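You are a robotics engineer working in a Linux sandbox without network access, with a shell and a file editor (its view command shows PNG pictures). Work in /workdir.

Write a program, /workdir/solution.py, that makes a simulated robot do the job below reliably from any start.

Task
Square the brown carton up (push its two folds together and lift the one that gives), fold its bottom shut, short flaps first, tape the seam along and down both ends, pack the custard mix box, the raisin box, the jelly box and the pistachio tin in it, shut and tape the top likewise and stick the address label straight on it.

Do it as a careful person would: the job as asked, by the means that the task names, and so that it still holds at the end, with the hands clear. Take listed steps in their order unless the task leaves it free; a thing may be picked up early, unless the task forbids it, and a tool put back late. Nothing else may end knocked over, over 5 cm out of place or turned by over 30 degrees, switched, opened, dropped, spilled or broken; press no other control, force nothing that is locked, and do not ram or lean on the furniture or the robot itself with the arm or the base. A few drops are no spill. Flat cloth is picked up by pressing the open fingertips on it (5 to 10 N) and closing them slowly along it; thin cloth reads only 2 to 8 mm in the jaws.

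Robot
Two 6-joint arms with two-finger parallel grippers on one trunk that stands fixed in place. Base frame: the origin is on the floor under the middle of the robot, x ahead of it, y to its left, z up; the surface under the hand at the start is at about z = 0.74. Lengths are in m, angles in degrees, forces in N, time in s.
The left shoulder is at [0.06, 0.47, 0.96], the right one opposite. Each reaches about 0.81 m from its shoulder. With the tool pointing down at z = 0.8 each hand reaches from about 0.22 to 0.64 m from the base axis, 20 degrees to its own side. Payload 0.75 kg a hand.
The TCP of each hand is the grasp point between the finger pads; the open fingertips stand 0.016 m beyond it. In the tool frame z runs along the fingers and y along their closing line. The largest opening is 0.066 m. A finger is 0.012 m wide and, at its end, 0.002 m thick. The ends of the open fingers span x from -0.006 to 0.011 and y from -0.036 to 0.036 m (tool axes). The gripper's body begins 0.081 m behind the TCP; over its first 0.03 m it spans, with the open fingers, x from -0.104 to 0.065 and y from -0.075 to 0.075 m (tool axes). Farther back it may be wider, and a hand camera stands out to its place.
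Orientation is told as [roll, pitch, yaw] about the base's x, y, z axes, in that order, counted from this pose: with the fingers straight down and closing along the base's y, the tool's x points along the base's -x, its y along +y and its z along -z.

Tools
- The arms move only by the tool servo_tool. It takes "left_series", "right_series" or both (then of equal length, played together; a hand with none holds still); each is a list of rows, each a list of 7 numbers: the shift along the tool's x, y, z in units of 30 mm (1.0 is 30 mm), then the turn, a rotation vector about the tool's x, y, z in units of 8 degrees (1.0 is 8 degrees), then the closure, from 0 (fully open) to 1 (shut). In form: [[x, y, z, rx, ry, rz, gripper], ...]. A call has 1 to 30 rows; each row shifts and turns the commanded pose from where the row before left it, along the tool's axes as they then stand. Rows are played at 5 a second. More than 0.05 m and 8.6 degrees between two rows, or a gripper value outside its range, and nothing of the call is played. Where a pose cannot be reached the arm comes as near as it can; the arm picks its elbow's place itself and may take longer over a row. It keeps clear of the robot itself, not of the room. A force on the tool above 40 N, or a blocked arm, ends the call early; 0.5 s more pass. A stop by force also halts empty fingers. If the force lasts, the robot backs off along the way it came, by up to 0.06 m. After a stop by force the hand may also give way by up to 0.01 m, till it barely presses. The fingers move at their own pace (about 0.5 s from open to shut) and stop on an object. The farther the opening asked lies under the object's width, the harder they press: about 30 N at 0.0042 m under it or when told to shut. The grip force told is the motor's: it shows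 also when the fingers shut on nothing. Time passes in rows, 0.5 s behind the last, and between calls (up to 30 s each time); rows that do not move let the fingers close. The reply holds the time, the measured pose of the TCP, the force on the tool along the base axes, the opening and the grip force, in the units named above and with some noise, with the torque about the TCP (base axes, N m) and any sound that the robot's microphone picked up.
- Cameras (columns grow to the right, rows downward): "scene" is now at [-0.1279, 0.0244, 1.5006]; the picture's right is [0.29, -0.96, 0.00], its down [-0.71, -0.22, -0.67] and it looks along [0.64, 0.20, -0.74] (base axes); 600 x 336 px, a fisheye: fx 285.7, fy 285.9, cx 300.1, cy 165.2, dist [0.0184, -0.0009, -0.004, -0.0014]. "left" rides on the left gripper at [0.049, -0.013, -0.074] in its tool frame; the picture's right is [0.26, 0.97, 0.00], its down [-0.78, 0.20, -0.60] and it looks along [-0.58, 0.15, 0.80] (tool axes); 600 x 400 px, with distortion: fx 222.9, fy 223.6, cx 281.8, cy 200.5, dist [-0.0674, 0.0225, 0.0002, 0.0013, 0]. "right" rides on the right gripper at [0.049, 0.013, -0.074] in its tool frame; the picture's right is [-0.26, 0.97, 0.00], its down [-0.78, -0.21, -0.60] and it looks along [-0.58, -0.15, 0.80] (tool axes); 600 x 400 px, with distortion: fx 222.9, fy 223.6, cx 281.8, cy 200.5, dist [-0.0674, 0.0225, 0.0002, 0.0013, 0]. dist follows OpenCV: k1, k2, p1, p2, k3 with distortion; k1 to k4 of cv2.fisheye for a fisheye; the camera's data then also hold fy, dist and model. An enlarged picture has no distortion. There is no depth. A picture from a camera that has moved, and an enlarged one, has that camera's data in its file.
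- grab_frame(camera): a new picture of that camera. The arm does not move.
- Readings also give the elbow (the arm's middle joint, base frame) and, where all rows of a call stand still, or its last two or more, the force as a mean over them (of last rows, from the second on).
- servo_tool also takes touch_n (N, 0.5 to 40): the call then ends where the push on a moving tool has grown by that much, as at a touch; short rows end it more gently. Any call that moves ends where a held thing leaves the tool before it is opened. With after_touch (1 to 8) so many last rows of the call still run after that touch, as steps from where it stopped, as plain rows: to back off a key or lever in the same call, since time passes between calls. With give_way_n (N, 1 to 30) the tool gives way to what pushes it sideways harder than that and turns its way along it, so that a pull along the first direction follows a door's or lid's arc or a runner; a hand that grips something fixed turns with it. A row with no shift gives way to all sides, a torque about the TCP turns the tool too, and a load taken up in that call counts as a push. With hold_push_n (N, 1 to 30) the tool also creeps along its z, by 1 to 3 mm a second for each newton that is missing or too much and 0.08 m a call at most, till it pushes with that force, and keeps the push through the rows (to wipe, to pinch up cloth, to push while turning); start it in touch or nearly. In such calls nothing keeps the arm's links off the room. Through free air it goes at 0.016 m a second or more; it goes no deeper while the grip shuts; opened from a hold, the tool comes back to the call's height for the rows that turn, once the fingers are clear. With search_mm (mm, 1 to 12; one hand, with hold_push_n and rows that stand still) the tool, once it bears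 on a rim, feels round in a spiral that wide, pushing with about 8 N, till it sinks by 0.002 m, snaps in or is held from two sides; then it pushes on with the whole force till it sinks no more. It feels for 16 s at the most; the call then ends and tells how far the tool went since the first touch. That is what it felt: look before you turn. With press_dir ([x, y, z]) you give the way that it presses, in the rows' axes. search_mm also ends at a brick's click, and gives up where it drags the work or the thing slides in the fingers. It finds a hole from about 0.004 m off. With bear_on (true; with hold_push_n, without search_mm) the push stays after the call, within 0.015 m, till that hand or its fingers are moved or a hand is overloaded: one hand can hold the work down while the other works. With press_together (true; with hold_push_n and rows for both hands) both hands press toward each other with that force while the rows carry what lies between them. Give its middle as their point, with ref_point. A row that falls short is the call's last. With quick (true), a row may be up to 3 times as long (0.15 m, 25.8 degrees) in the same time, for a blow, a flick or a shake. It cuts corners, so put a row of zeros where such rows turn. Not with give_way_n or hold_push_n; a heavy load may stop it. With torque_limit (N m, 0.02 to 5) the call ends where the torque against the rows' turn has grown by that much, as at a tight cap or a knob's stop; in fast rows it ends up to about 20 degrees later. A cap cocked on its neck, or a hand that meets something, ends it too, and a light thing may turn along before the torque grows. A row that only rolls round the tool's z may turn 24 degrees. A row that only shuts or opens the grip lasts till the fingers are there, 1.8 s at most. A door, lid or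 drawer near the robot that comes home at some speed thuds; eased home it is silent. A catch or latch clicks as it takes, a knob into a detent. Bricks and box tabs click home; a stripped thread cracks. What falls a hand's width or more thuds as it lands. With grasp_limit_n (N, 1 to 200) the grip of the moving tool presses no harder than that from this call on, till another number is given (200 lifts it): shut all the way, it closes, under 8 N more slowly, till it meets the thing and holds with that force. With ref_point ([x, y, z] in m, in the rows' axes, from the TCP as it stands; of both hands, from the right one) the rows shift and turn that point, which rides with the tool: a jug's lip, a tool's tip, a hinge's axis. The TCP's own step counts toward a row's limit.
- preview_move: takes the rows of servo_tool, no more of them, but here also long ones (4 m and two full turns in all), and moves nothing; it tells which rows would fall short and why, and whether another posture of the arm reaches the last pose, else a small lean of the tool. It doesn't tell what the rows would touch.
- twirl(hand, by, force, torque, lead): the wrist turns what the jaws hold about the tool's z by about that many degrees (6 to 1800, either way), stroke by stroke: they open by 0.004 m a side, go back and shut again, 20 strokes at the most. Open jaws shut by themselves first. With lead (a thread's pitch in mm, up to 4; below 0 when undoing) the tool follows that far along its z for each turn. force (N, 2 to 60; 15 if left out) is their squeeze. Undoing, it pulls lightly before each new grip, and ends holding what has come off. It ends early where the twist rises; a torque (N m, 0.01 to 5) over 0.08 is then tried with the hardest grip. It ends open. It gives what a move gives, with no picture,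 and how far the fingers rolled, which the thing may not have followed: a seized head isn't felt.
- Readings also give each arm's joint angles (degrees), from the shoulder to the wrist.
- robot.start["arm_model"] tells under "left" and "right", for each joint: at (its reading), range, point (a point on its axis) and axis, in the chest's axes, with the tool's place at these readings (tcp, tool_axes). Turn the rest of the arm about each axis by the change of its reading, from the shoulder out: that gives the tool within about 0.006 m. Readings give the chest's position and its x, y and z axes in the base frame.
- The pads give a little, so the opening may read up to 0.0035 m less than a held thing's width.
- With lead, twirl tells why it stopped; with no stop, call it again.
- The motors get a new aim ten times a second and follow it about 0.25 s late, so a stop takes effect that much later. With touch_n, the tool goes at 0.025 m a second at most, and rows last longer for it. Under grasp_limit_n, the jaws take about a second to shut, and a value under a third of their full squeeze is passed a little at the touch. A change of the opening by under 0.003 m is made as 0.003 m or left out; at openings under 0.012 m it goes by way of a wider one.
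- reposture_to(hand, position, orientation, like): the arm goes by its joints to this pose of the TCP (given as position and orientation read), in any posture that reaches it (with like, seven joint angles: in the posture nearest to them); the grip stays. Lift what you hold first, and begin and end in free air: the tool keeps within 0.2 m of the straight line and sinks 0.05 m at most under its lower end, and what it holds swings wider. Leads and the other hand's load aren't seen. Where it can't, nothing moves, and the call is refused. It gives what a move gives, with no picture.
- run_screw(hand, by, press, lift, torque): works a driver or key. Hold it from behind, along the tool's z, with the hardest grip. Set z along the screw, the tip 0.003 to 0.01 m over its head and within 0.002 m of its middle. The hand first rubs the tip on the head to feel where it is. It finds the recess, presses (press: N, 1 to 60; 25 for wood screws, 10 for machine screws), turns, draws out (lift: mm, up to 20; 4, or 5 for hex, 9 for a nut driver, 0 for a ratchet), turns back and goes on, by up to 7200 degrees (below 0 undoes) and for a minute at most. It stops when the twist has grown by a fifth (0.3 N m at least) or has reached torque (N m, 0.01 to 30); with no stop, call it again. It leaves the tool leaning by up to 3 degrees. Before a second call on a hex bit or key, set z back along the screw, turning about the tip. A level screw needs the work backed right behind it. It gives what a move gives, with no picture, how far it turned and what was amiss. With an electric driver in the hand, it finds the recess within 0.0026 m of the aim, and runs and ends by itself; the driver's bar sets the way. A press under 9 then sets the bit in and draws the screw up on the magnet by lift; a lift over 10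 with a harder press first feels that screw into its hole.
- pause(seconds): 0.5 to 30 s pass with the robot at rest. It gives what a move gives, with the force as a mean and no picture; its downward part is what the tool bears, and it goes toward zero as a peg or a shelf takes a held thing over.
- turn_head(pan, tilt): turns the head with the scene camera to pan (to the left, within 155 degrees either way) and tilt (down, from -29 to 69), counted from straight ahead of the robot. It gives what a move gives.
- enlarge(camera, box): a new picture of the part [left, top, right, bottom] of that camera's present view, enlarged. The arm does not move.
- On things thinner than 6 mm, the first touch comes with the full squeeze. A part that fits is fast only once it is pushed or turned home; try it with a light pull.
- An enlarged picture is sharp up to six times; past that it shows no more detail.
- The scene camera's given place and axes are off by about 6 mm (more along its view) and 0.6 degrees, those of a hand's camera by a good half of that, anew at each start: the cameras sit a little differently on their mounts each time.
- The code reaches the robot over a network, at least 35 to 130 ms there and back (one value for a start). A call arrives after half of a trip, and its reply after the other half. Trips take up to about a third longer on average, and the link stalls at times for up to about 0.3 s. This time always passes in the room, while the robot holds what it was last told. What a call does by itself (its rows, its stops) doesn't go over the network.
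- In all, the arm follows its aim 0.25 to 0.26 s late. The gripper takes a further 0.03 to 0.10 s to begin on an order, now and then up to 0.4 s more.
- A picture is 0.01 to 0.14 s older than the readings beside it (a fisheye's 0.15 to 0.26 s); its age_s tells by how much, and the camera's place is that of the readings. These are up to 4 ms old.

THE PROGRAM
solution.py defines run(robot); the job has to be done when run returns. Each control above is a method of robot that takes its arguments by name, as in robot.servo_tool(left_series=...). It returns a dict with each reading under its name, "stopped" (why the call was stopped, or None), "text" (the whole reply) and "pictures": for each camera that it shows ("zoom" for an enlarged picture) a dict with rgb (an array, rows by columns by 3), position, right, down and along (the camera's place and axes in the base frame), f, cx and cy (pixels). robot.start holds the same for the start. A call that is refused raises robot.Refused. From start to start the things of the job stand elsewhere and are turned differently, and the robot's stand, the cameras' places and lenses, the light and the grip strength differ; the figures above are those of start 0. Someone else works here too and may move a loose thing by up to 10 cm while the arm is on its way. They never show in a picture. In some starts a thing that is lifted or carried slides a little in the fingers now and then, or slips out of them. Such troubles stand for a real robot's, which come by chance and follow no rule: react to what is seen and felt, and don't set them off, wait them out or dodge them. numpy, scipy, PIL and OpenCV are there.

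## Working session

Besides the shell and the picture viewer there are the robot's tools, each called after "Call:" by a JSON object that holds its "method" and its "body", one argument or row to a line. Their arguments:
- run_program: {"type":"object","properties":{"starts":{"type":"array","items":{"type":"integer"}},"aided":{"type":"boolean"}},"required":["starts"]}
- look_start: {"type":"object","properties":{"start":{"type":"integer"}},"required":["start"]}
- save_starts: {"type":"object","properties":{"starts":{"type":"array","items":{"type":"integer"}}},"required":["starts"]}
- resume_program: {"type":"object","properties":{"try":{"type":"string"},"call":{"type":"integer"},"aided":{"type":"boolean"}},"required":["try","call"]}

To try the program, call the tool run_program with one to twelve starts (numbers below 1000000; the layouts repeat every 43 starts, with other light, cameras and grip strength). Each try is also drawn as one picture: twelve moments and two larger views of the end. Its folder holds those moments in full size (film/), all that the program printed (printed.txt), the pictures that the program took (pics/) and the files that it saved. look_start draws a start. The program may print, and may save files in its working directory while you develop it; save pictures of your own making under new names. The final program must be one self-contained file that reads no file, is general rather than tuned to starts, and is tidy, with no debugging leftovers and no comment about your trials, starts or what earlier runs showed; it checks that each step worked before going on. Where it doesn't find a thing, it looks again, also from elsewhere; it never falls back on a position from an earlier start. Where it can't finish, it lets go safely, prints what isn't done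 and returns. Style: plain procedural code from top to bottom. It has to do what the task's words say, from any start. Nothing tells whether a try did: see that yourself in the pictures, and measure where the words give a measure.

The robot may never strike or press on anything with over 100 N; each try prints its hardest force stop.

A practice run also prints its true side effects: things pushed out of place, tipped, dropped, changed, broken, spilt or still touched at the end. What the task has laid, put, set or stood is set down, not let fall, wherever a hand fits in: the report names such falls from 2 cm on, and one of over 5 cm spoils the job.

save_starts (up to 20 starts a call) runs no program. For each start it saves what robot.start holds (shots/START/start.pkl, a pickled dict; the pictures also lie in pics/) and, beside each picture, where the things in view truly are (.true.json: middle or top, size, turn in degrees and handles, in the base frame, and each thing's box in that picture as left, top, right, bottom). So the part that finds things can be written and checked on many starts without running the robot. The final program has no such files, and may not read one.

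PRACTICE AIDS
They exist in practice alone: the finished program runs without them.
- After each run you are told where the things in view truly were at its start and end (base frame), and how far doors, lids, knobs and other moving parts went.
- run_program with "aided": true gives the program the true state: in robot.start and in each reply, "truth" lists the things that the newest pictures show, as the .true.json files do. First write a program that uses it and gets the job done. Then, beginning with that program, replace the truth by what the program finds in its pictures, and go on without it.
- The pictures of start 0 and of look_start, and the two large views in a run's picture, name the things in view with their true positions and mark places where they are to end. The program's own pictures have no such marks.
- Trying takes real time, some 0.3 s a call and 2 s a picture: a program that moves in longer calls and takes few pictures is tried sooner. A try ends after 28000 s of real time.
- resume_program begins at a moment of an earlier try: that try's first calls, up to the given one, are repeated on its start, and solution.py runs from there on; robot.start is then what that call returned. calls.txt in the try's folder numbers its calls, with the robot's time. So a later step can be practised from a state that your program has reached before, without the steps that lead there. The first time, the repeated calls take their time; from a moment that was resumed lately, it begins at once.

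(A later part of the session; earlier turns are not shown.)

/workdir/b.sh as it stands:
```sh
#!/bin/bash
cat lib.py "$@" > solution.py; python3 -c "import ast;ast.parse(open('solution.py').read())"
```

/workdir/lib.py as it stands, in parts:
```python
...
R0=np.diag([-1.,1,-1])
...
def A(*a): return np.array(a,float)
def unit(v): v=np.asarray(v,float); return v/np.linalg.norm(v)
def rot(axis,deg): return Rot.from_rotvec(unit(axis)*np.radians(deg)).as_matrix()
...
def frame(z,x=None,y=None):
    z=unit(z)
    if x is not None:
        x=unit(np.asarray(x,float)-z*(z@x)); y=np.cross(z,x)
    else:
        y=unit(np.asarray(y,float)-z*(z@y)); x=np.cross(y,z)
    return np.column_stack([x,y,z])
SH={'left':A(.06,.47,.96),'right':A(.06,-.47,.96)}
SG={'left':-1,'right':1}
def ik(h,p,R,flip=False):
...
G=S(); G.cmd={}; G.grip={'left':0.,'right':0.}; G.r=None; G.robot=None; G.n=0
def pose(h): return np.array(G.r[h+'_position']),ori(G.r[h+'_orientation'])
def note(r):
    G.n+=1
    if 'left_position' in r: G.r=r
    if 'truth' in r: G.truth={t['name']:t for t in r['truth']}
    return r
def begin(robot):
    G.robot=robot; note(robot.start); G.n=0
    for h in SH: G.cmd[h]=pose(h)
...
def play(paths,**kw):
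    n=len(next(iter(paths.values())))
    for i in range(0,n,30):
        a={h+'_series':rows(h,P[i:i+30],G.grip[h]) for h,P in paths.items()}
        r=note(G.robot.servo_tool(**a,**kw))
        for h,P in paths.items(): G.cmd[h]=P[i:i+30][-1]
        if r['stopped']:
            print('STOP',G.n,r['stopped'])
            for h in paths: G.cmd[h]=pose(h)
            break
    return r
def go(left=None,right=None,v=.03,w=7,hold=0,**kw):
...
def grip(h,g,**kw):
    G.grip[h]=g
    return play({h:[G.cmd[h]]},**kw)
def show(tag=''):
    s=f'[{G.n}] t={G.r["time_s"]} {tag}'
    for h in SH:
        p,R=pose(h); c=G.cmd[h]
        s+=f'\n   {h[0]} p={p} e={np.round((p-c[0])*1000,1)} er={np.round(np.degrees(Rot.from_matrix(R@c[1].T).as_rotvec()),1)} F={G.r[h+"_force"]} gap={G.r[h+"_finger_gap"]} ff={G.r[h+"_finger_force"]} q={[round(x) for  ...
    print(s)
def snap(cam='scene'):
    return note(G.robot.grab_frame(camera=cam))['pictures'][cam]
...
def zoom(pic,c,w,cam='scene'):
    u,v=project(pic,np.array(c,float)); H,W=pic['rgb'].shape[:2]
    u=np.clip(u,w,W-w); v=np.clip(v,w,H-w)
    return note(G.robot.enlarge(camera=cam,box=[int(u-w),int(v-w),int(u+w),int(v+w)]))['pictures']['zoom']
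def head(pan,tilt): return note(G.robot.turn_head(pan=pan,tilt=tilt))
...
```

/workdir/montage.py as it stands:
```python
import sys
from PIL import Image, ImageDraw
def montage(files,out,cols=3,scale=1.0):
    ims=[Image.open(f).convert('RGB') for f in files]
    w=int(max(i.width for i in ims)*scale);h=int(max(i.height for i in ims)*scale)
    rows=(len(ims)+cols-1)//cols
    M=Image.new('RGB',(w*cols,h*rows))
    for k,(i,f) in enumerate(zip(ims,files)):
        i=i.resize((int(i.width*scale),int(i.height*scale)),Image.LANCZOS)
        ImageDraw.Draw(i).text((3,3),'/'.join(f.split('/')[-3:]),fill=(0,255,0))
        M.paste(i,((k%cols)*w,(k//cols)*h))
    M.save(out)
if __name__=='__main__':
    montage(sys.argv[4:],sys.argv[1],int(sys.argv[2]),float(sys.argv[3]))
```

View /workdir/v/m.png

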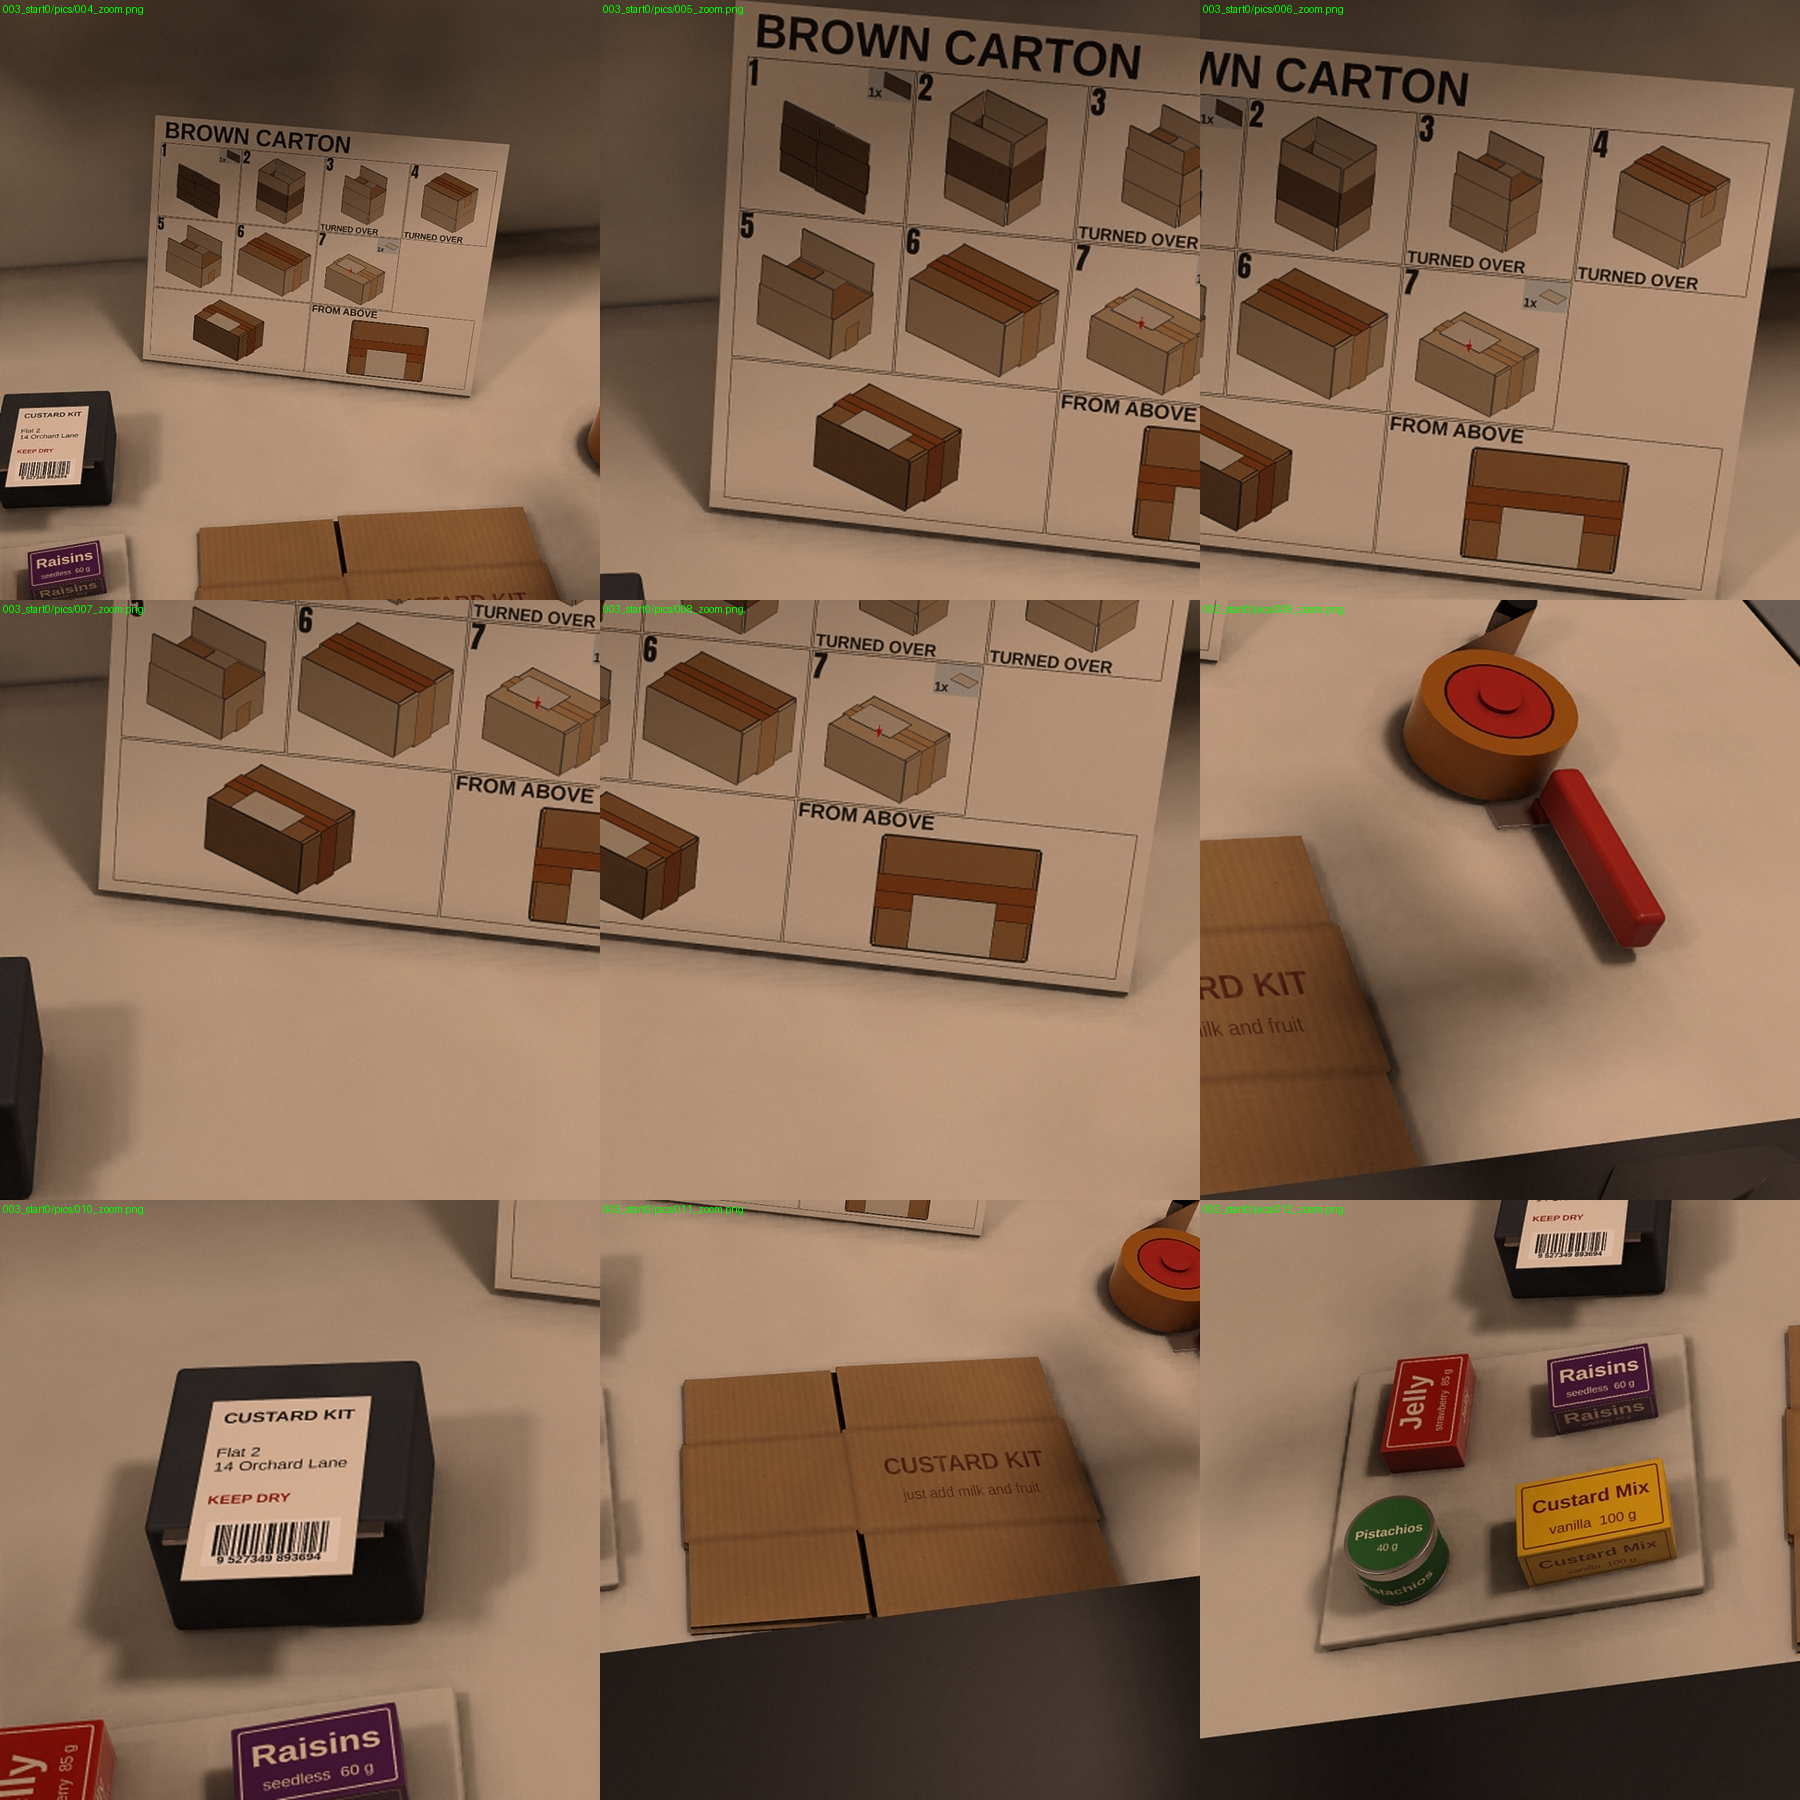

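```bash
cd /workdir; python3 montage.py v/m.png 3 0.85 runs/004_start0/pics/*zoom.png runs/004_start0/pics/013_right.png
```

```text
(no output)
```

View /workdir/v/m.png

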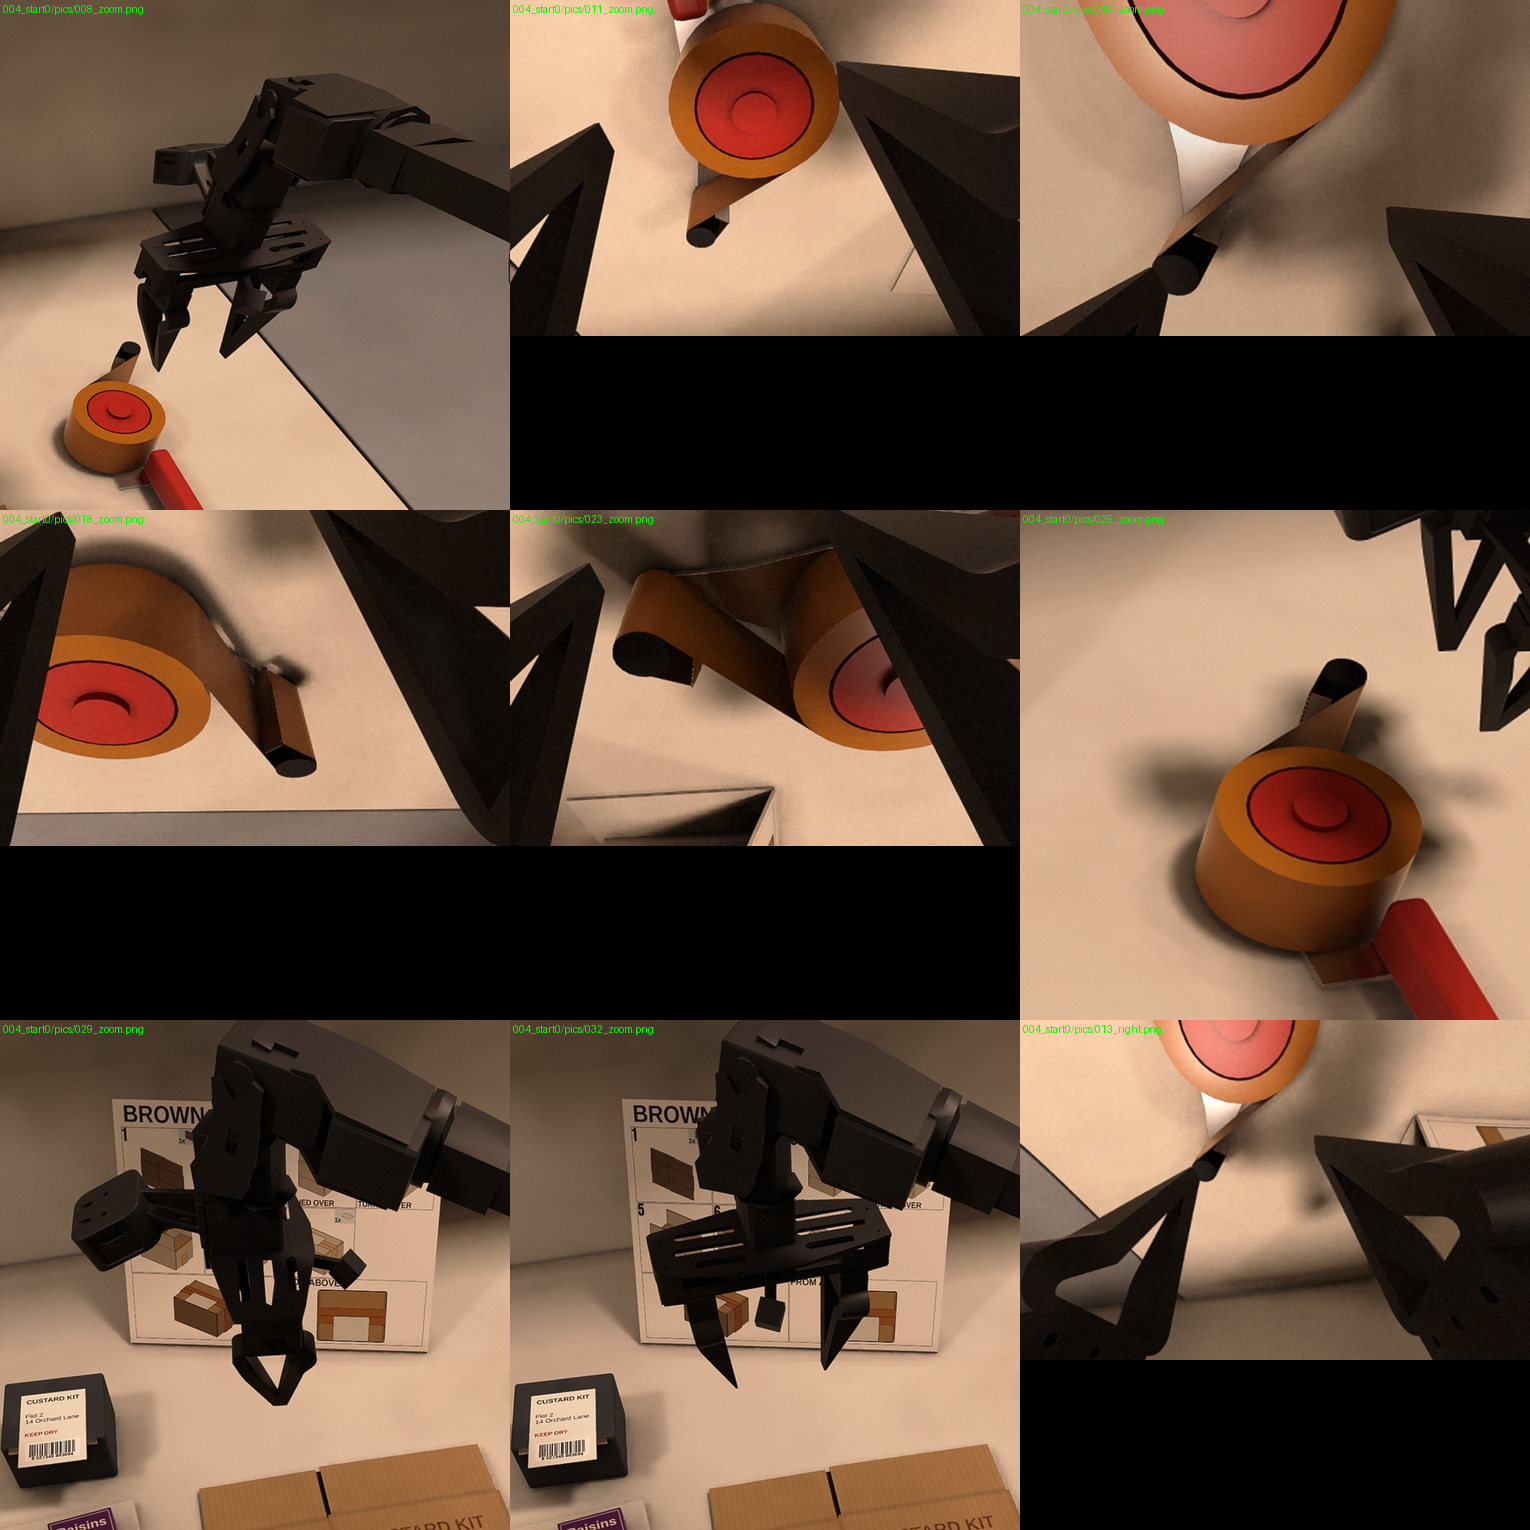

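```bash
cd /workdir; cat >> lib.py <<'E'
_log=open('log.txt','w')
def print(*a):
    _log.write(' '.join(str(x) for x in a)+'\n'); _log.flush()
def ang():
    print('   A',' '.join(f"{n.replace('brown carton ','').replace(' flap','').replace('bottom','B').replace('top','T').replace(' wall','W').replace(' ','')}={t['now']}" for n,t in G.truth.items() if 'now' in t), [ (t.get('top'),t['yaw']) for n,t in G.truth.items() if 'inside' in n])
def settle(h,n=2,target=None):
    t=target or G.cmd[h]
    for i in range(n):
        p,R=pose(h); c=G.cmd[h]
        go(**{h:(c[0]+t[0]-p,t[1]@R.T@c[1])},hold=1)
E
cat > e2.py <<'E'
def run(robot):
    begin(robot)
    head(-8,55)
    w=G.truth['brown carton back wall']; ax=-unit(w['axis']); u=np.cross(Z,ax)
    fr=A(*w['pivot']); fr[2]=.74; fl=fr+u*.36; piv=fr+u*.15
    RL=frame(-u*np.sin(.6)-Z*np.cos(.6),x=u)
    def RR(a): return frame(u*np.sin(np.radians(a))-Z*np.cos(np.radians(a)),x=-ax)
    def tip(p,R): return (p-R[:,2]*.016,R)
    print(ik('left',*tip(fl,RL)),ik('right',*tip(fr,RR(40))))
    G.grip['right']=1
    go(left=[tip(fl+u*.015+Z*.2,RL),tip(fl+u*.015+Z*.03,RL)],right=[tip(fr-u*.02+Z*.2,RR(40)),tip(fr-u*.02+Z*.03,RR(40))]); show()
    go(left=tip(fl+u*.015-Z*.03,RL),v=.005,touch_n=4); show('touch')
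    go(left=G.cmd['left'],hold=2); show('after')
    go(right=tip(fr-u*.02-Z*.03,RR(40)),v=.005,touch_n=4); show('touch')
    go(right=G.cmd['right'],hold=2); show('after')
    p=snap(); zoom(p,piv,100)
    snap('left');snap('right')
    c=G.cmd['left']; go(left=(c[0]-u*.015,c[1]),v=.005); show()
    for i in range(5):
        c=G.cmd['right']; go(right=(c[0]+u*.01,c[1]),v=.005); show(); ang()
    zoom(p,piv,100)
    for th in (10,20,35,50,65,80,90,100):
        r=.125; t=np.radians(th)
        go(right=tip(piv-u*r*np.cos(t)+Z*r*np.sin(t)+u*.01,RR(40+th*.3)),v=.01); show(th); ang()
        if th in (20,65,100): zoom(p,piv,100)
    c=G.cmd['right']
    go(right=(c[0]-u*.12,c[1]),v=.01); show(); ang()
    note(robot.pause(seconds=5)); ang()
    zoom(p,piv,100)
E
./b.sh e2.py
```

```text
(no output)
```

Call:
{"method": "run_program", "body": {
  "starts": [0],
  "aided": true
}}

```text
start 0: the program ran to its end; ended at 39 s after 31 calls; force stops 0; side effects: kit carton left top is still touched; kit carton right is still touched; picture: runs/005_start0/film.png
truly, at the start (base frame, m): custard mix box middle [0.314, 0.103, 0.771], turned -85.0 degrees; brown carton inside top [0.299, -0.126, 0.818], turned -94.0 degrees; raisin box middle [0.425, 0.102, 0.765], turned -85.0 degrees; jelly box middle [0.421, 0.222, 0.764], turned -1.0 degrees; pistachio tin middle [0.31, 0.228, 0.771], turned -88.0 degrees; address label middle [0.557, 0.116, 0.815], turned -94.0 degrees; brown carton left wall middle [0.348, -0.099, 0.748], turned to 2.0 degrees (shut 90.0, open 0.0); brown carton left bottom flap middle [0.26, -0.093, 0.748], turned to 0.0 degrees (shut 90.0, open 0.0); brown carton front bottom flap middle [0.255, -0.123, 0.742], turned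 to 0.0 degrees (shut 90.0, open 0.0); brown carton left top flap middle [0.435, -0.105, 0.748], turned to 0.0 degrees (shut 90.0, open 0.0); goods board middle [0.373, 0.16, 0.745], turned -88.0 degrees; brown carton front top flap middle [0.437, -0.135, 0.742], turned to 0.0 degrees (shut 90.0, open 0.0); label feeder middle [0.583, 0.114, 0.777], turned -94.0 degrees; brown carton back wall middle [0.336, -0.279, 0.751], turned to 178.0 degrees (shut 90.0, open 0.0); brown carton back bottom flap middle [0.244, -0.272, 0.751], turned to 0.0 degrees (shut 90.0, open 0.0); brown carton back top flap middle [0.427, -0.285, 0.751], turned to 0.0 degrees (shut 90.0, open 0.0)
truly, at the end (base frame, m): brown carton middle [0.368, -0.085, 0.776], turned -93.0 degrees; custard mix box middle [0.316, 0.111, 0.771], turned -83.0 degrees; brown carton inside top [0.323, -0.057, 0.848], turned -93.0 degrees; raisin box middle [0.425, 0.102, 0.765], turned -85.0 degrees; jelly box middle [0.421, 0.222, 0.764], turned -1.0 degrees; pistachio tin middle [0.31, 0.228, 0.771], turned -88.0 degrees; address label middle [0.557, 0.116, 0.815], turned -94.0 degrees; brown carton left wall middle [0.37, -0.055, 0.772], turned to 2.0 degrees (shut 90.0, open 0.0); brown carton right wall middle [0.358, -0.254, 0.837], turned to 2.0 degrees (shut 90.0, open 0.0); brown carton left top flap middle [0.457, -0.06, 0.772], turned to 0.0 degrees (shut 90.0, open 0.0); brown carton right bottom flap middle [0.271, -0.249, 0.837], turned to -0.0 degrees (shut 90.0, open 0.0); brown carton back wall middle [0.36, -0.224, 0.834], turned to 178.0 degrees (shut 90.0, open 0.0); brown carton front top flap middle [0.459, -0.091, 0.776], turned to 0.0 degrees (shut 90.0, open 0.0); brown carton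 left bottom flap middle [0.283, -0.049, 0.772], turned to 0.0 degrees (shut 90.0, open 0.0); brown carton back bottom flap middle [0.269, -0.218, 0.834], turned to 0.0 degrees (shut 90.0, open 0.0); brown carton front bottom flap middle [0.277, -0.08, 0.776], turned to -0.0 degrees (shut 90.0, open 0.0)
truly, parts that move: brown carton left wall turns from 90 (shut) to 0 (open) degrees: 2 at the start, 2 to 2.1 on the way, 2 at the end; brown carton left bottom flap turns from 90 (shut) to 0 (open) degrees: 0 at the start, 0 to 0 on the way, 0 at the end; brown carton front bottom flap turns from 90 (shut) to 0 (open) degrees: 0 at the start, 0 to 0 on the way, -0 at the end; brown carton left top flap turns from 90 (shut) to 0 (open) degrees: 0 at the start, 0 to 0 on the way, 0 at the end; brown carton front top flap turns from 90 (shut) to 0 (open) degrees: 0 at the start, 0 to 0 on the way, 0 at the end; brown carton back wall turns from 90 (shut) to 0 (open) degrees: 178 at the start, 178 to 178 on the way, 178 at the end; brown carton back bottom flap turns from 90 (shut) to 0 (open) degrees: 0 at the start, 0 to 0 on the way, 0 at the end; brown carton back top flap turns from 90 (shut) to 0 (open) degrees: 0 at the start, 0 to 0 on the way, 0 at the end
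```

```bash
cd /workdir; cat > m.sh <<'E'
#!/bin/bash
# m.sh pattern cols scale [run]
R=${4:-$(ls -d runs/* | sort -V | tail -1)}
rm -f v/m.png
python3 montage.py v/m.png ${2:-3} ${3:-0.7} $(for p in $1; do ls $R/pics/*$p.png; done)
E
chmod +x m.sh; ls runs/005_start0; cut -c1-135 runs/005_start0/log.txt | grep -v '   A' | head -42; ./m.sh "zoom 009_left 010_right" 4 0.6; ls runs/005_start0/pics/*.png | xargs -n1 basename | tr '\n' ' '
```

```text
calls.txt
film
film.png
log.txt
pics
printed.txt
solution.py
[ 50.9913  46.6781  86.1998  49.9409  30.2153 -83.378 ] [-11.2347  27.9146 138.6067  68.0317  43.4406 -70.3492]
[2] t=6.1 
   l p=[ 0.3572 -0.0015  0.789 ] e=[ 2.4 -1.6  5.8] er=[-0.2 -0.8 -0.3] F=[-0.3, -0.1, 1.8] gap=0.0661 ff=0.0 q=[50, 41, 90, 47, 32, -8
   r p=[ 0.3276 -0.4071  0.7854] e=[1.7 6.1 3.1] er=[ 0.9 -0.7 -0.1] F=[1.9, -0.3, 1.6] gap=0.0 ff=23.5 q=[-15, 21, 139, 61, 48, -64]
STOP 3 stopped in row 8 (left hand): the force on the tool changed by as much as was asked; the commanded pose now lies on the row's li
[3] t=8.2 touch
   l p=[0.3549 0.0019 0.7535] e=[0. 0. 0.] er=[0. 0. 0.] F=[0.2, -0.9, -1.9] gap=0.0661 ff=0.1 q=[50, 45, 89, 51, 30, -86]
   r p=[ 0.3269 -0.4069  0.7837] e=[1.  6.3 1.4] er=[ 0.8 -0.4 -0.3] F=[-0.7, 0.5, -1.5] gap=0.0 ff=23.3 q=[-15, 21, 139, 61, 48, -64]
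[4] t=9.4 after
   l p=[0.3546 0.0021 0.7537] e=[-0.3  0.2  0.2] er=[0.  0.2 0.1] F=[1.9, -2.3, -2.7] gap=0.0661 ff=0.0 q=[50, 45, 90, 51, 30, -86]
   r p=[ 0.327  -0.4069  0.7838] e=[1.1 6.3 1.5] er=[ 0.8 -0.4 -0.3] F=[-0.1, 0.4, -0.4] gap=0.0 ff=23.7 q=[-15, 21, 139, 61, 48, -64]
STOP 5 stopped in row 9 (right hand): the force on the tool changed by as much as was asked; the commanded pose now lies on the row's l
[5] t=11.7 touch
   l p=[0.3547 0.002  0.754 ] e=[-0.2  0.1  0.5] er=[-0.1  0.1 -0.1] F=[0.4, -1.1, -0.1] gap=0.0661 ff=0.1 q=[50, 45, 90, 51, 30, -86]
   r p=[ 0.3271 -0.4057  0.7541] e=[0. 0. 0.] er=[0. 0. 0.] F=[0.4, -0.2, 2.6] gap=0.0 ff=23.6 q=[-15, 28, 138, 66, 45, -71]
[6] t=12.8 after
   l p=[0.3547 0.0021 0.754 ] e=[-0.2  0.2  0.5] er=[ 0.   0.2 -0. ] F=[0.0, -0.4, -1.2] gap=0.0661 ff=0.1 q=[50, 45, 90, 51, 30, -86]
   r p=[ 0.3271 -0.4057  0.7541] e=[0. 0. 0.] er=[ 0.   0.2 -0.1] F=[-1.6, -1.0, 2.8] gap=0.0 ff=23.2 q=[-15, 28, 138, 66, 45, -71]
[11] t=14.2 
   l p=[ 0.3544 -0.0117  0.7572] e=[0.5 1.4 3.7] er=[-0.2 -0.1  0.3] F=[-3.8, 4.0, 1.6] gap=0.0661 ff=0.0 q=[51, 46, 87, 49, 30, -82]
   r p=[ 0.3271 -0.4057  0.7541] e=[0. 0. 0.] er=[-0.1  0.1  0. ] F=[-1.0, -1.3, 2.7] gap=0.0 ff=22.9 q=[-15, 28, 138, 66, 45, -71]
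[12] t=15.2 
   l p=[ 0.3544 -0.0118  0.7572] e=[0.5 1.3 3.7] er=[-0.2 -0.2  0.2] F=[-3.1, 3.1, 1.6] gap=0.0661 ff=0.0 q=[51, 46, 87, 49, 30, -82]
   r p=[ 0.3304 -0.4019  0.7543] e=[ 2.6 -6.2  0.2] er=[-0.4 -0.4 -0.4] F=[-1.8, -6.0, 6.7] gap=0.0 ff=23.1 q=[-14, 28, 138, 68, 44, -7
[13] t=16.1 
   l p=[ 0.3544 -0.012   0.7572] e=[0.5 1.1 3.7] er=[-0.2 -0.2  0.2] F=[-3.3, 3.1, 1.8] gap=0.0661 ff=0.0 q=[51, 46, 87, 49, 30, -82]
   r p=[ 0.3314 -0.3928  0.7543] e=[ 2.9 -7.1  0.2] er=[-0.4 -0.4 -0.3] F=[-2.1, -8.6, 8.1] gap=0.0 ff=23.3 q=[-12, 28, 138, 69, 44, -7
[14] t=17.1 
   l p=[ 0.3558 -0.0115  0.7571] e=[1.9 1.6 3.6] er=[-0.2 -0.1  0.4] F=[-1.8, 5.0, 2.8] gap=0.0658 ff=0.1 q=[51, 46, 87, 48, 30, -82]
   r p=[ 0.3329 -0.3839  0.7546] e=[ 3.7 -8.1  0.5] er=[-0.7 -0.7 -0.4] F=[-0.2, -6.6, 2.9] gap=0.0 ff=23.3 q=[-10, 28, 139, 72, 43, -7
[15] t=18.0 
   l p=[ 0.3581 -0.0107  0.7578] e=[4.2 2.4 4.3] er=[-0.2 -0.2  0.8] F=[-4.2, 5.3, 4.0] gap=0.0658 ff=0.0 q=[50, 46, 86, 48, 30, -82]
   r p=[ 0.3348 -0.3823  0.7546] e=[  4.9 -16.5   0.5] er=[-0.8 -0.7 -1.4] F=[-4.6, -14.8, 12.0] gap=0.0 ff=23.4 q=[-9, 28, 139, 73, 43
[16] t=19.0 
   l p=[ 0.3627 -0.0087  0.7583] e=[8.8 4.4 4.8] er=[-0.2 -0.2  1.2] F=[-2.4, 7.7, 6.7] gap=0.0658 ff=0.1 q=[50, 46, 86, 48, 30, -82]
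   r p=[ 0.3376 -0.3785  0.7547] e=[  7.  -22.7   0.6] er=[-1.2 -1.  -2.5] F=[-5.2, -19.9, 13.8] gap=0.0 ff=23.1 q=[-8, 27, 139, 75, 42
[18] t=20.0 10
   l p=[ 0.3684 -0.0043  0.7583] e=[14.5  8.8  4.8] er=[-0.2 -0.4  1.3] F=[-2.6, 11.2, 9.4] gap=0.0658 ff=0.1 q=[49, 46, 86, 48, 30, -8
   r p=[ 0.3334 -0.3719  0.7673] e=[  3.6 -14.8  -6.1] er=[-1.6 -0.3 -1.7] F=[1.5, -11.5, -3.2] gap=0.0 ff=23.0 q=[-7, 25, 139, 72, 44,
[19] t=21.2 20
   l p=[ 0.37   -0.003   0.7581] e=[16.1 10.1  4.6] er=[-0.1 -0.2  1.7] F=[-3.6, 12.3, 11.0] gap=0.0658 ff=0.0 q=[49, 46, 86, 48, 31, -
   r p=[ 0.3357 -0.3692  0.7885] e=[  5.5 -17.2  -5.4] er=[-1.5 -0.3 -2. ] F=[-0.8, -15.5, -2.6] gap=0.0 ff=23.3 q=[-8, 22, 140, 70, 48
000_left.png 000_right.png 000_scene.png 009_scene.png 010_zoom.png 011_left.png 012_right.png 020_zoom.png 023_zoom.png 028_zoom.png 033_zoom.png 037_zoom.png ls: cannot access 'runs/005_start0/pics/*009_left.png': No such file or directory
ls: cannot access 'runs/005_start0/pics/*010_right.png': No such file or directory
```

View /workdir/v/m.png

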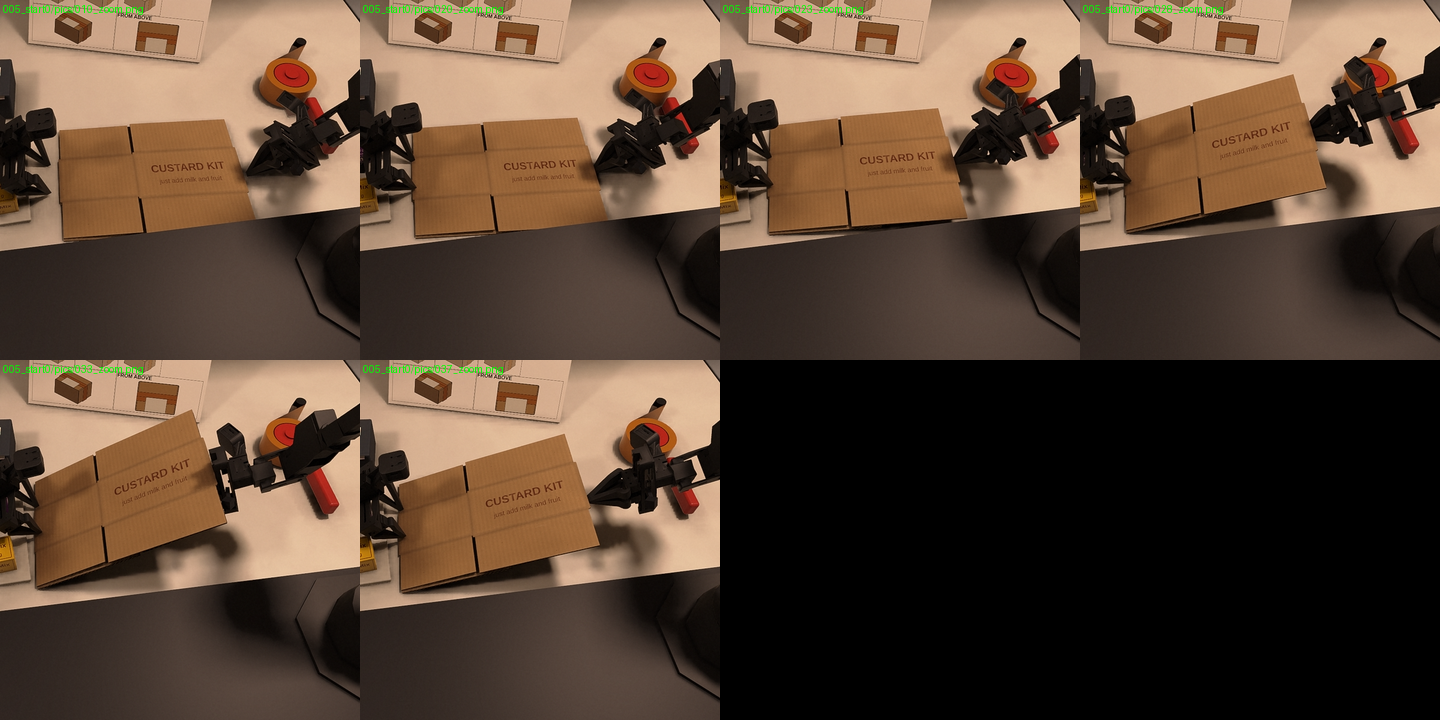

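```bash
cd /workdir; cat >> lib.py <<'E'
def tip(p,R): return (np.array(p)-R[:,2]*.016,R)
def rel(h,d): c=G.cmd[h]; return (c[0]+d,c[1])
def brief(tag=''):
    s=f'[{G.n}] {tag}'
    for h in SH:
        p,R=pose(h); c=G.cmd[h]
        s+=f' | {h[0]} {np.round(p,3)} e={np.round((p-c[0])*1000).astype(int)} F={np.round(G.r[h+"_force"]).astype(int)}'
    print(s)
def sd(a): return np.sin(np.radians(a))
def cd(a): return np.cos(np.radians(a))
def wall():
    for n,t in G.truth.items():
        if 'wall' in n: return t['now'] if 'back' not in n else 180-t['now']
E
cat > e2.py <<'E'
def run(robot):
    begin(robot)
    head(-8,55)
    G.grip['right']=1;G.grip['left']=1
    first=True
    for al,ar in ((20,20),(10,10),(0,0),(28,28)):
        w=G.truth['brown carton back wall']; ax=-unit(w['axis']*A(1,1,0)); u=np.cross(Z,ax)
        fr=A(*w['pivot']); fr[2]=.74; fl=fr+u*.36; piv=fr+u*.15
        RL=frame(-u*sd(al)-Z*cd(al),x=-ax); RR=frame(u*sd(ar)-Z*cd(ar),x=-ax)
        if first: go(left=tip(fl+u*.015+Z*.2,RL),right=tip(fr-u*.015+Z*.2,RR))
        go(left=tip(fl+u*.015+Z*.03,RL),right=tip(fr-u*.015+Z*.03,RR),hold=1)
        go(left=tip(fl+u*.015-Z*.03,RL),v=.005,touch_n=4)
        go(right=tip(fr-u*.015-Z*.03,RR),v=.005,touch_n=4); brief('touched')
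        if first: p=snap()
        first=False
        for i in range(8):
            s=.012 if i==0 else .005
            go(left=rel('left',-u*s),right=rel('right',u*s),v=.005,hold=1); brief(f'{al} {wall()}')
            if wall()>5 or G.r['stopped']: break
        zoom(p,fr,25); zoom(p,fl,25)
        if wall()>5: break
        go(left=rel('left',u*.05),right=rel('right',-u*.05))
        go(left=rel('left',Z*.03),right=rel('right',Z*.03))
    snap('left');snap('right')
E
./b.sh e2.py
```

```text
(no output)
```

Call:
{"method": "run_program", "body": {
  "starts": [19],
  "aided": true
}}

```text
start 19: the program ran to its end; ended at 72 s after 65 calls; force stops 0; side effects: none; picture: runs/006_start19/film.png
truly, at the start (base frame, m): brown carton middle [0.397, -0.025, 0.742], turned -90.0 degrees; custard mix box middle [0.288, 0.195, 0.771], turned -87.0 degrees; brown carton inside top [0.35, -0.025, 0.818], turned -90.0 degrees; raisin box middle [0.398, 0.19, 0.765], turned -87.0 degrees; jelly box middle [0.398, 0.31, 0.764], turned -3.0 degrees; pistachio tin middle [0.288, 0.32, 0.771], turned -90.0 degrees; address label middle [0.572, 0.2, 0.815], turned -90.0 degrees; brown carton left bottom flap middle [0.31, 0.005, 0.748], turned to 0.0 degrees (shut 90.0, open 0.0); brown carton front bottom flap middle [0.306, -0.025, 0.742], turned to 0.0 degrees (shut 90.0, open 0.0); brown carton left wall middle [0.397, 0.005, 0.748], turned to 2.0 degrees (shut 90.0, open 0.0); brown carton back bottom flap middle [0.306, -0.175, 0.751], turned to 0.0 degrees (shut 90.0, open 0.0); brown carton back wall middle [0.397, -0.175, 0.751], turned to 178.0 degrees (shut 90.0, open 0.0); brown carton left top flap middle [0.485, 0.005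, 0.748], turned to 0.0 degrees (shut 90.0, open 0.0); brown carton front top flap middle [0.489, -0.025, 0.742], turned to 0.0 degrees (shut 90.0, open 0.0); brown carton back top flap middle [0.489, -0.175, 0.751], turned to 0.0 degrees (shut 90.0, open 0.0); goods board middle [0.348, 0.25, 0.745], turned -90.0 degrees
truly, at the end (base frame, m): brown carton middle [0.461, -0.019, 0.742], turned -95.0 degrees; custard mix box middle [0.288, 0.195, 0.771], turned -87.0 degrees; brown carton inside top [0.414, -0.015, 0.818], turned -95.0 degrees; raisin box middle [0.398, 0.19, 0.765], turned -87.0 degrees; jelly box middle [0.398, 0.31, 0.764], turned -3.0 degrees; pistachio tin middle [0.288, 0.32, 0.771], turned -90.0 degrees; address label middle [0.572, 0.2, 0.815], turned -90.0 degrees; brown carton left wall middle [0.464, 0.011, 0.748], turned to 2.0 degrees (shut 90.0, open 0.0); brown carton right wall middle [0.447, -0.198, 0.744], turned to 2.0 degrees (shut 90.0, open 0.0); brown carton left bottom flap middle [0.377, 0.019, 0.748], turned to 0.0 degrees (shut 90.0, open 0.0); brown carton right bottom flap middle [0.359, -0.191, 0.744], turned to -0.0 degrees (shut 90.0, open 0.0); brown carton back wall middle [0.449, -0.168, 0.751], turned to 178.0 degrees (shut 90.0, open 0.0); brown carton left top flap middle [0.551, 0.004, 0.748], turned to 0.0 degrees (shut 90.0, open 0.0); red tape gun middle [0.468, -0.44, 0.769], turned 10.0 degrees; brown carton front bottom flap middle [0.37, -0.011, 0.742], turned to 0.0 degrees (shut 90.0, open 0.0); brown carton back bottom flap middle [0.358, -0.161, 0.751], turned to 0.0 degrees (shut 90.0, open 0.0)
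truly, parts that move: brown carton left bottom flap turns from 90 (shut) to 0 (open) degrees: 0 at the start, 0 to 0 on the way, 0 at the end; brown carton front bottom flap turns from 90 (shut) to 0 (open) degrees: 0 at the start, 0 to 0 on the way, 0 at the end; brown carton left wall turns from 90 (shut) to 0 (open) degrees: 2 at the start, 2 to 2 on the way, 2 at the end; brown carton back bottom flap turns from 90 (shut) to 0 (open) degrees: 0 at the start, 0 to 0 on the way, 0 at the end; brown carton back wall turns from 90 (shut) to 0 (open) degrees: 178 at the start, 178 to 178 on the way, 178 at the end; brown carton left top flap turns from 90 (shut) to 0 (open) degrees: 0 at the start, 0 to 0 on the way, 0 at the end; brown carton front top flap turns from 90 (shut) to 0 (open) degrees: 0 at the start, 0 to 0 on the way, 0 at the end; brown carton back top flap turns from 90 (shut) to 0 (open) degrees: 0 at the start, 0 to 0 on the way, 0 at the end
```

```bash
cd /workdir; grep -v STOP runs/006_start19/log.txt | awk 'NR%9==1 || NR%9==5 || NR%9==0'; ./m.sh "zoom" 4 0.6
```

```text
[5] touched | l [0.398 0.101 0.755] e=[0 0 0] F=[-1  0  0] | r [ 0.4   -0.297  0.755] e=[0 0 0] F=[-1  0  6]
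[10] 20 2.0 | l [0.407 0.087 0.758] e=[ 9 13  2] F=[-7 14  8] | r [ 0.403 -0.284  0.756] e=[  3 -15   1] F=[ -6 -11   8]
[14] 20 2.0 | l [0.422 0.086 0.757] e=[23 33  2] F=[-11  26  16] | r [ 0.411 -0.285  0.756] e=[ 12 -36   1] F=[ -9 -24  14]
[21] touched | l [0.413 0.101 0.756] e=[0 0 0] F=[0 0 1] | r [ 0.407 -0.295  0.755] e=[0 0 0] F=[0 0 1]
[25] 10 2.0 | l [0.421 0.087 0.759] e=[ 8 12  3] F=[-7 13  7] | r [ 0.41  -0.282  0.758] e=[  2 -14   3] F=[-6 -9  8]
[29] 10 2.0 | l [0.439 0.088 0.757] e=[27 33  2] F=[-7 23 11] | r [ 0.417 -0.282  0.758] e=[  9 -33   3] F=[ -9 -21  16]
[36] touched | l [0.433 0.1   0.756] e=[-1  1  0] F=[-3  4  1] | r [ 0.418 -0.29   0.756] e=[0 0 0] F=[0 0 2]
[40] 0 2.0 | l [0.443 0.087 0.759] e=[11 15  3] F=[-6 14  5] | r [ 0.421 -0.28   0.758] e=[  2 -17   2] F=[ -5 -10   5]
[44] 0 2.0 | l [0.459 0.088 0.759] e=[27 35  3] F=[-8 22  8] | r [ 0.427 -0.279  0.758] e=[  7 -36   2] F=[ -9 -19  13]
[51] touched | l [0.454 0.109 0.754] e=[0 0 0] F=[-2  1  2] | r [ 0.427 -0.294  0.754] e=[0 0 0] F=[-2 -1  4]
[55] 28 2.0 | l [0.463 0.094 0.757] e=[10 12  3] F=[-6 10  4] | r [ 0.433 -0.279  0.756] e=[  4 -12   2] F=[-6 -8  4]
[59] 28 2.0 | l [0.476 0.093 0.757] e=[25 32  2] F=[-8 19  9] | r [ 0.443 -0.279  0.756] e=[ 13 -32   2] F=[ -8 -17  10]
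```

View /workdir/v/m.png

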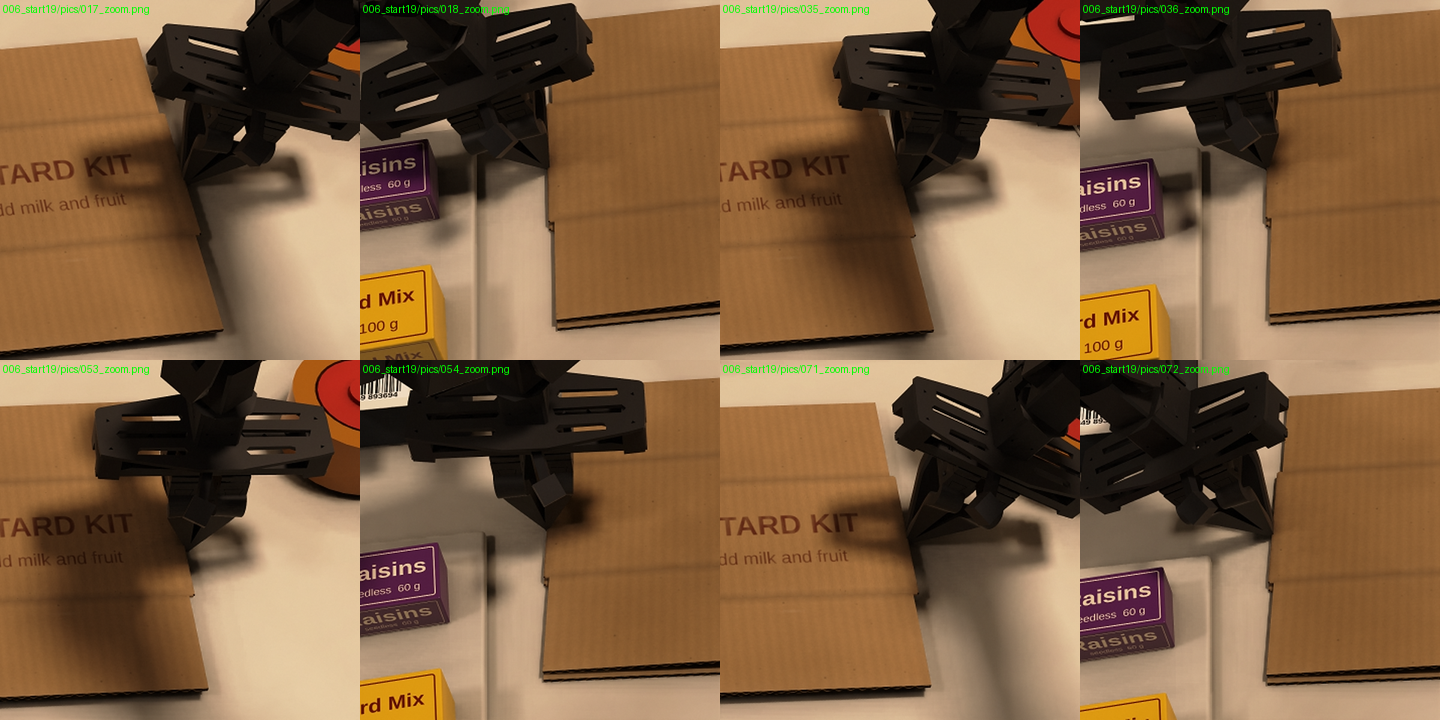

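```bash
cd /workdir; python3 - <<'E'
s=open('lib.py').read()
s=s.replace("""        for h,P in paths.items(): G.cmd[h]=P[i:i+30][-1]
""","""        for h,P in paths.items(): G.cmd[h]=P[i:i+30][-1]
        pickle.dump((G.n,dict(G.cmd),{k:v for k,v in r.items() if k!='pictures'}),_dat); _dat.flush()
""")
s=s.replace("print('STOP',G.n,r['stopped'])","print('STOP',G.n,r['stopped'][:90])")
s+='''
_dat=open('dat.pkl','wb')
def fk(h,q):
    s=SG[h]; q=np.array(q,float)*[s,1,1,s,1,s]
    R1=rot(Z,q[0]); R2=R1@rot(Y,q[1]+11.31); e=SH[h]+R2@Z*.3059
    R3=R1@rot(Y,q[1]+q[2]-90); w=e+R3@X*.3
    R4=R3@rot(X,q[3]); R5=R4@rot(Y,q[4]); R6=R5@rot(X,q[5]); p=w+R6@X*.1997
    ax=[Z*s,R1@Y,R1@Y,R3@X*s,R4@Y,R5@X*s]; pt=[SH[h],SH[h],e,w,w,w]
    J=np.array([np.r_[np.cross(a,p-o),a] for a,o in zip(ax,pt)]).T
    return p,R6@rot(Y,90).T@R0,J
def joints(h): return np.delete(G.r[h+'_joint angles'],2)
'''
open('lib.py','w').write(s)
E
cat > e3.py <<'E'
def run(robot):
    begin(robot)
    rng=np.random.default_rng(0)
    G.grip['right']=1;G.grip['left']=1
    for pl,pr,Rl,Rr in ((A(.36,.02,.74),A(.3,-.36,.74),frame(A(0,-.5,-1),x=-X),frame(A(0,.7,-1),x=-X)),(A(.33,.41,.74),A(.35,-.33,.75),frame(A(0,.3,-1),x=-X),frame(A(.5,0,-1),x=Y))):
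        if pl[1]<.1: pl=A(.36,.105,.74)
        else: pl=A(.50,.38,.74)
        go(left=tip(pl+Z*.2,Rl),right=tip(pr+Z*.2,Rr))
        go(left=tip(pl+Z*.03,Rl),right=tip(pr+Z*.03,Rr),hold=2)
        for d in (A(0,0,-.01),A(0,0,-.02),A(0,0,-.03),A(.01,0,-.03),A(-.01,0,-.03),A(0,.015,-.03),A(0,-.015,-.03),A(0,0,-.015),A(0,0,.03)):
            go(left=tip(pl+d,Rl),right=tip(pr+d,Rr),v=.005,hold=3); brief()
        go(left=tip(pl+Z*.2,Rl),right=tip(pr+Z*.2,Rr))
    c={'left':A(.35,.25,1.0),'right':A(.35,-.25,1.0)}
    for i in range(14):
        T={h:(c[h]+rng.uniform(-.07,.07,3),Rot.from_rotvec(rng.uniform(-.5,.5,3)).as_matrix()@R0) for h in c}
        go(**T,hold=3); brief()
E
./b.sh e3.py
```

```text
(no output)
```

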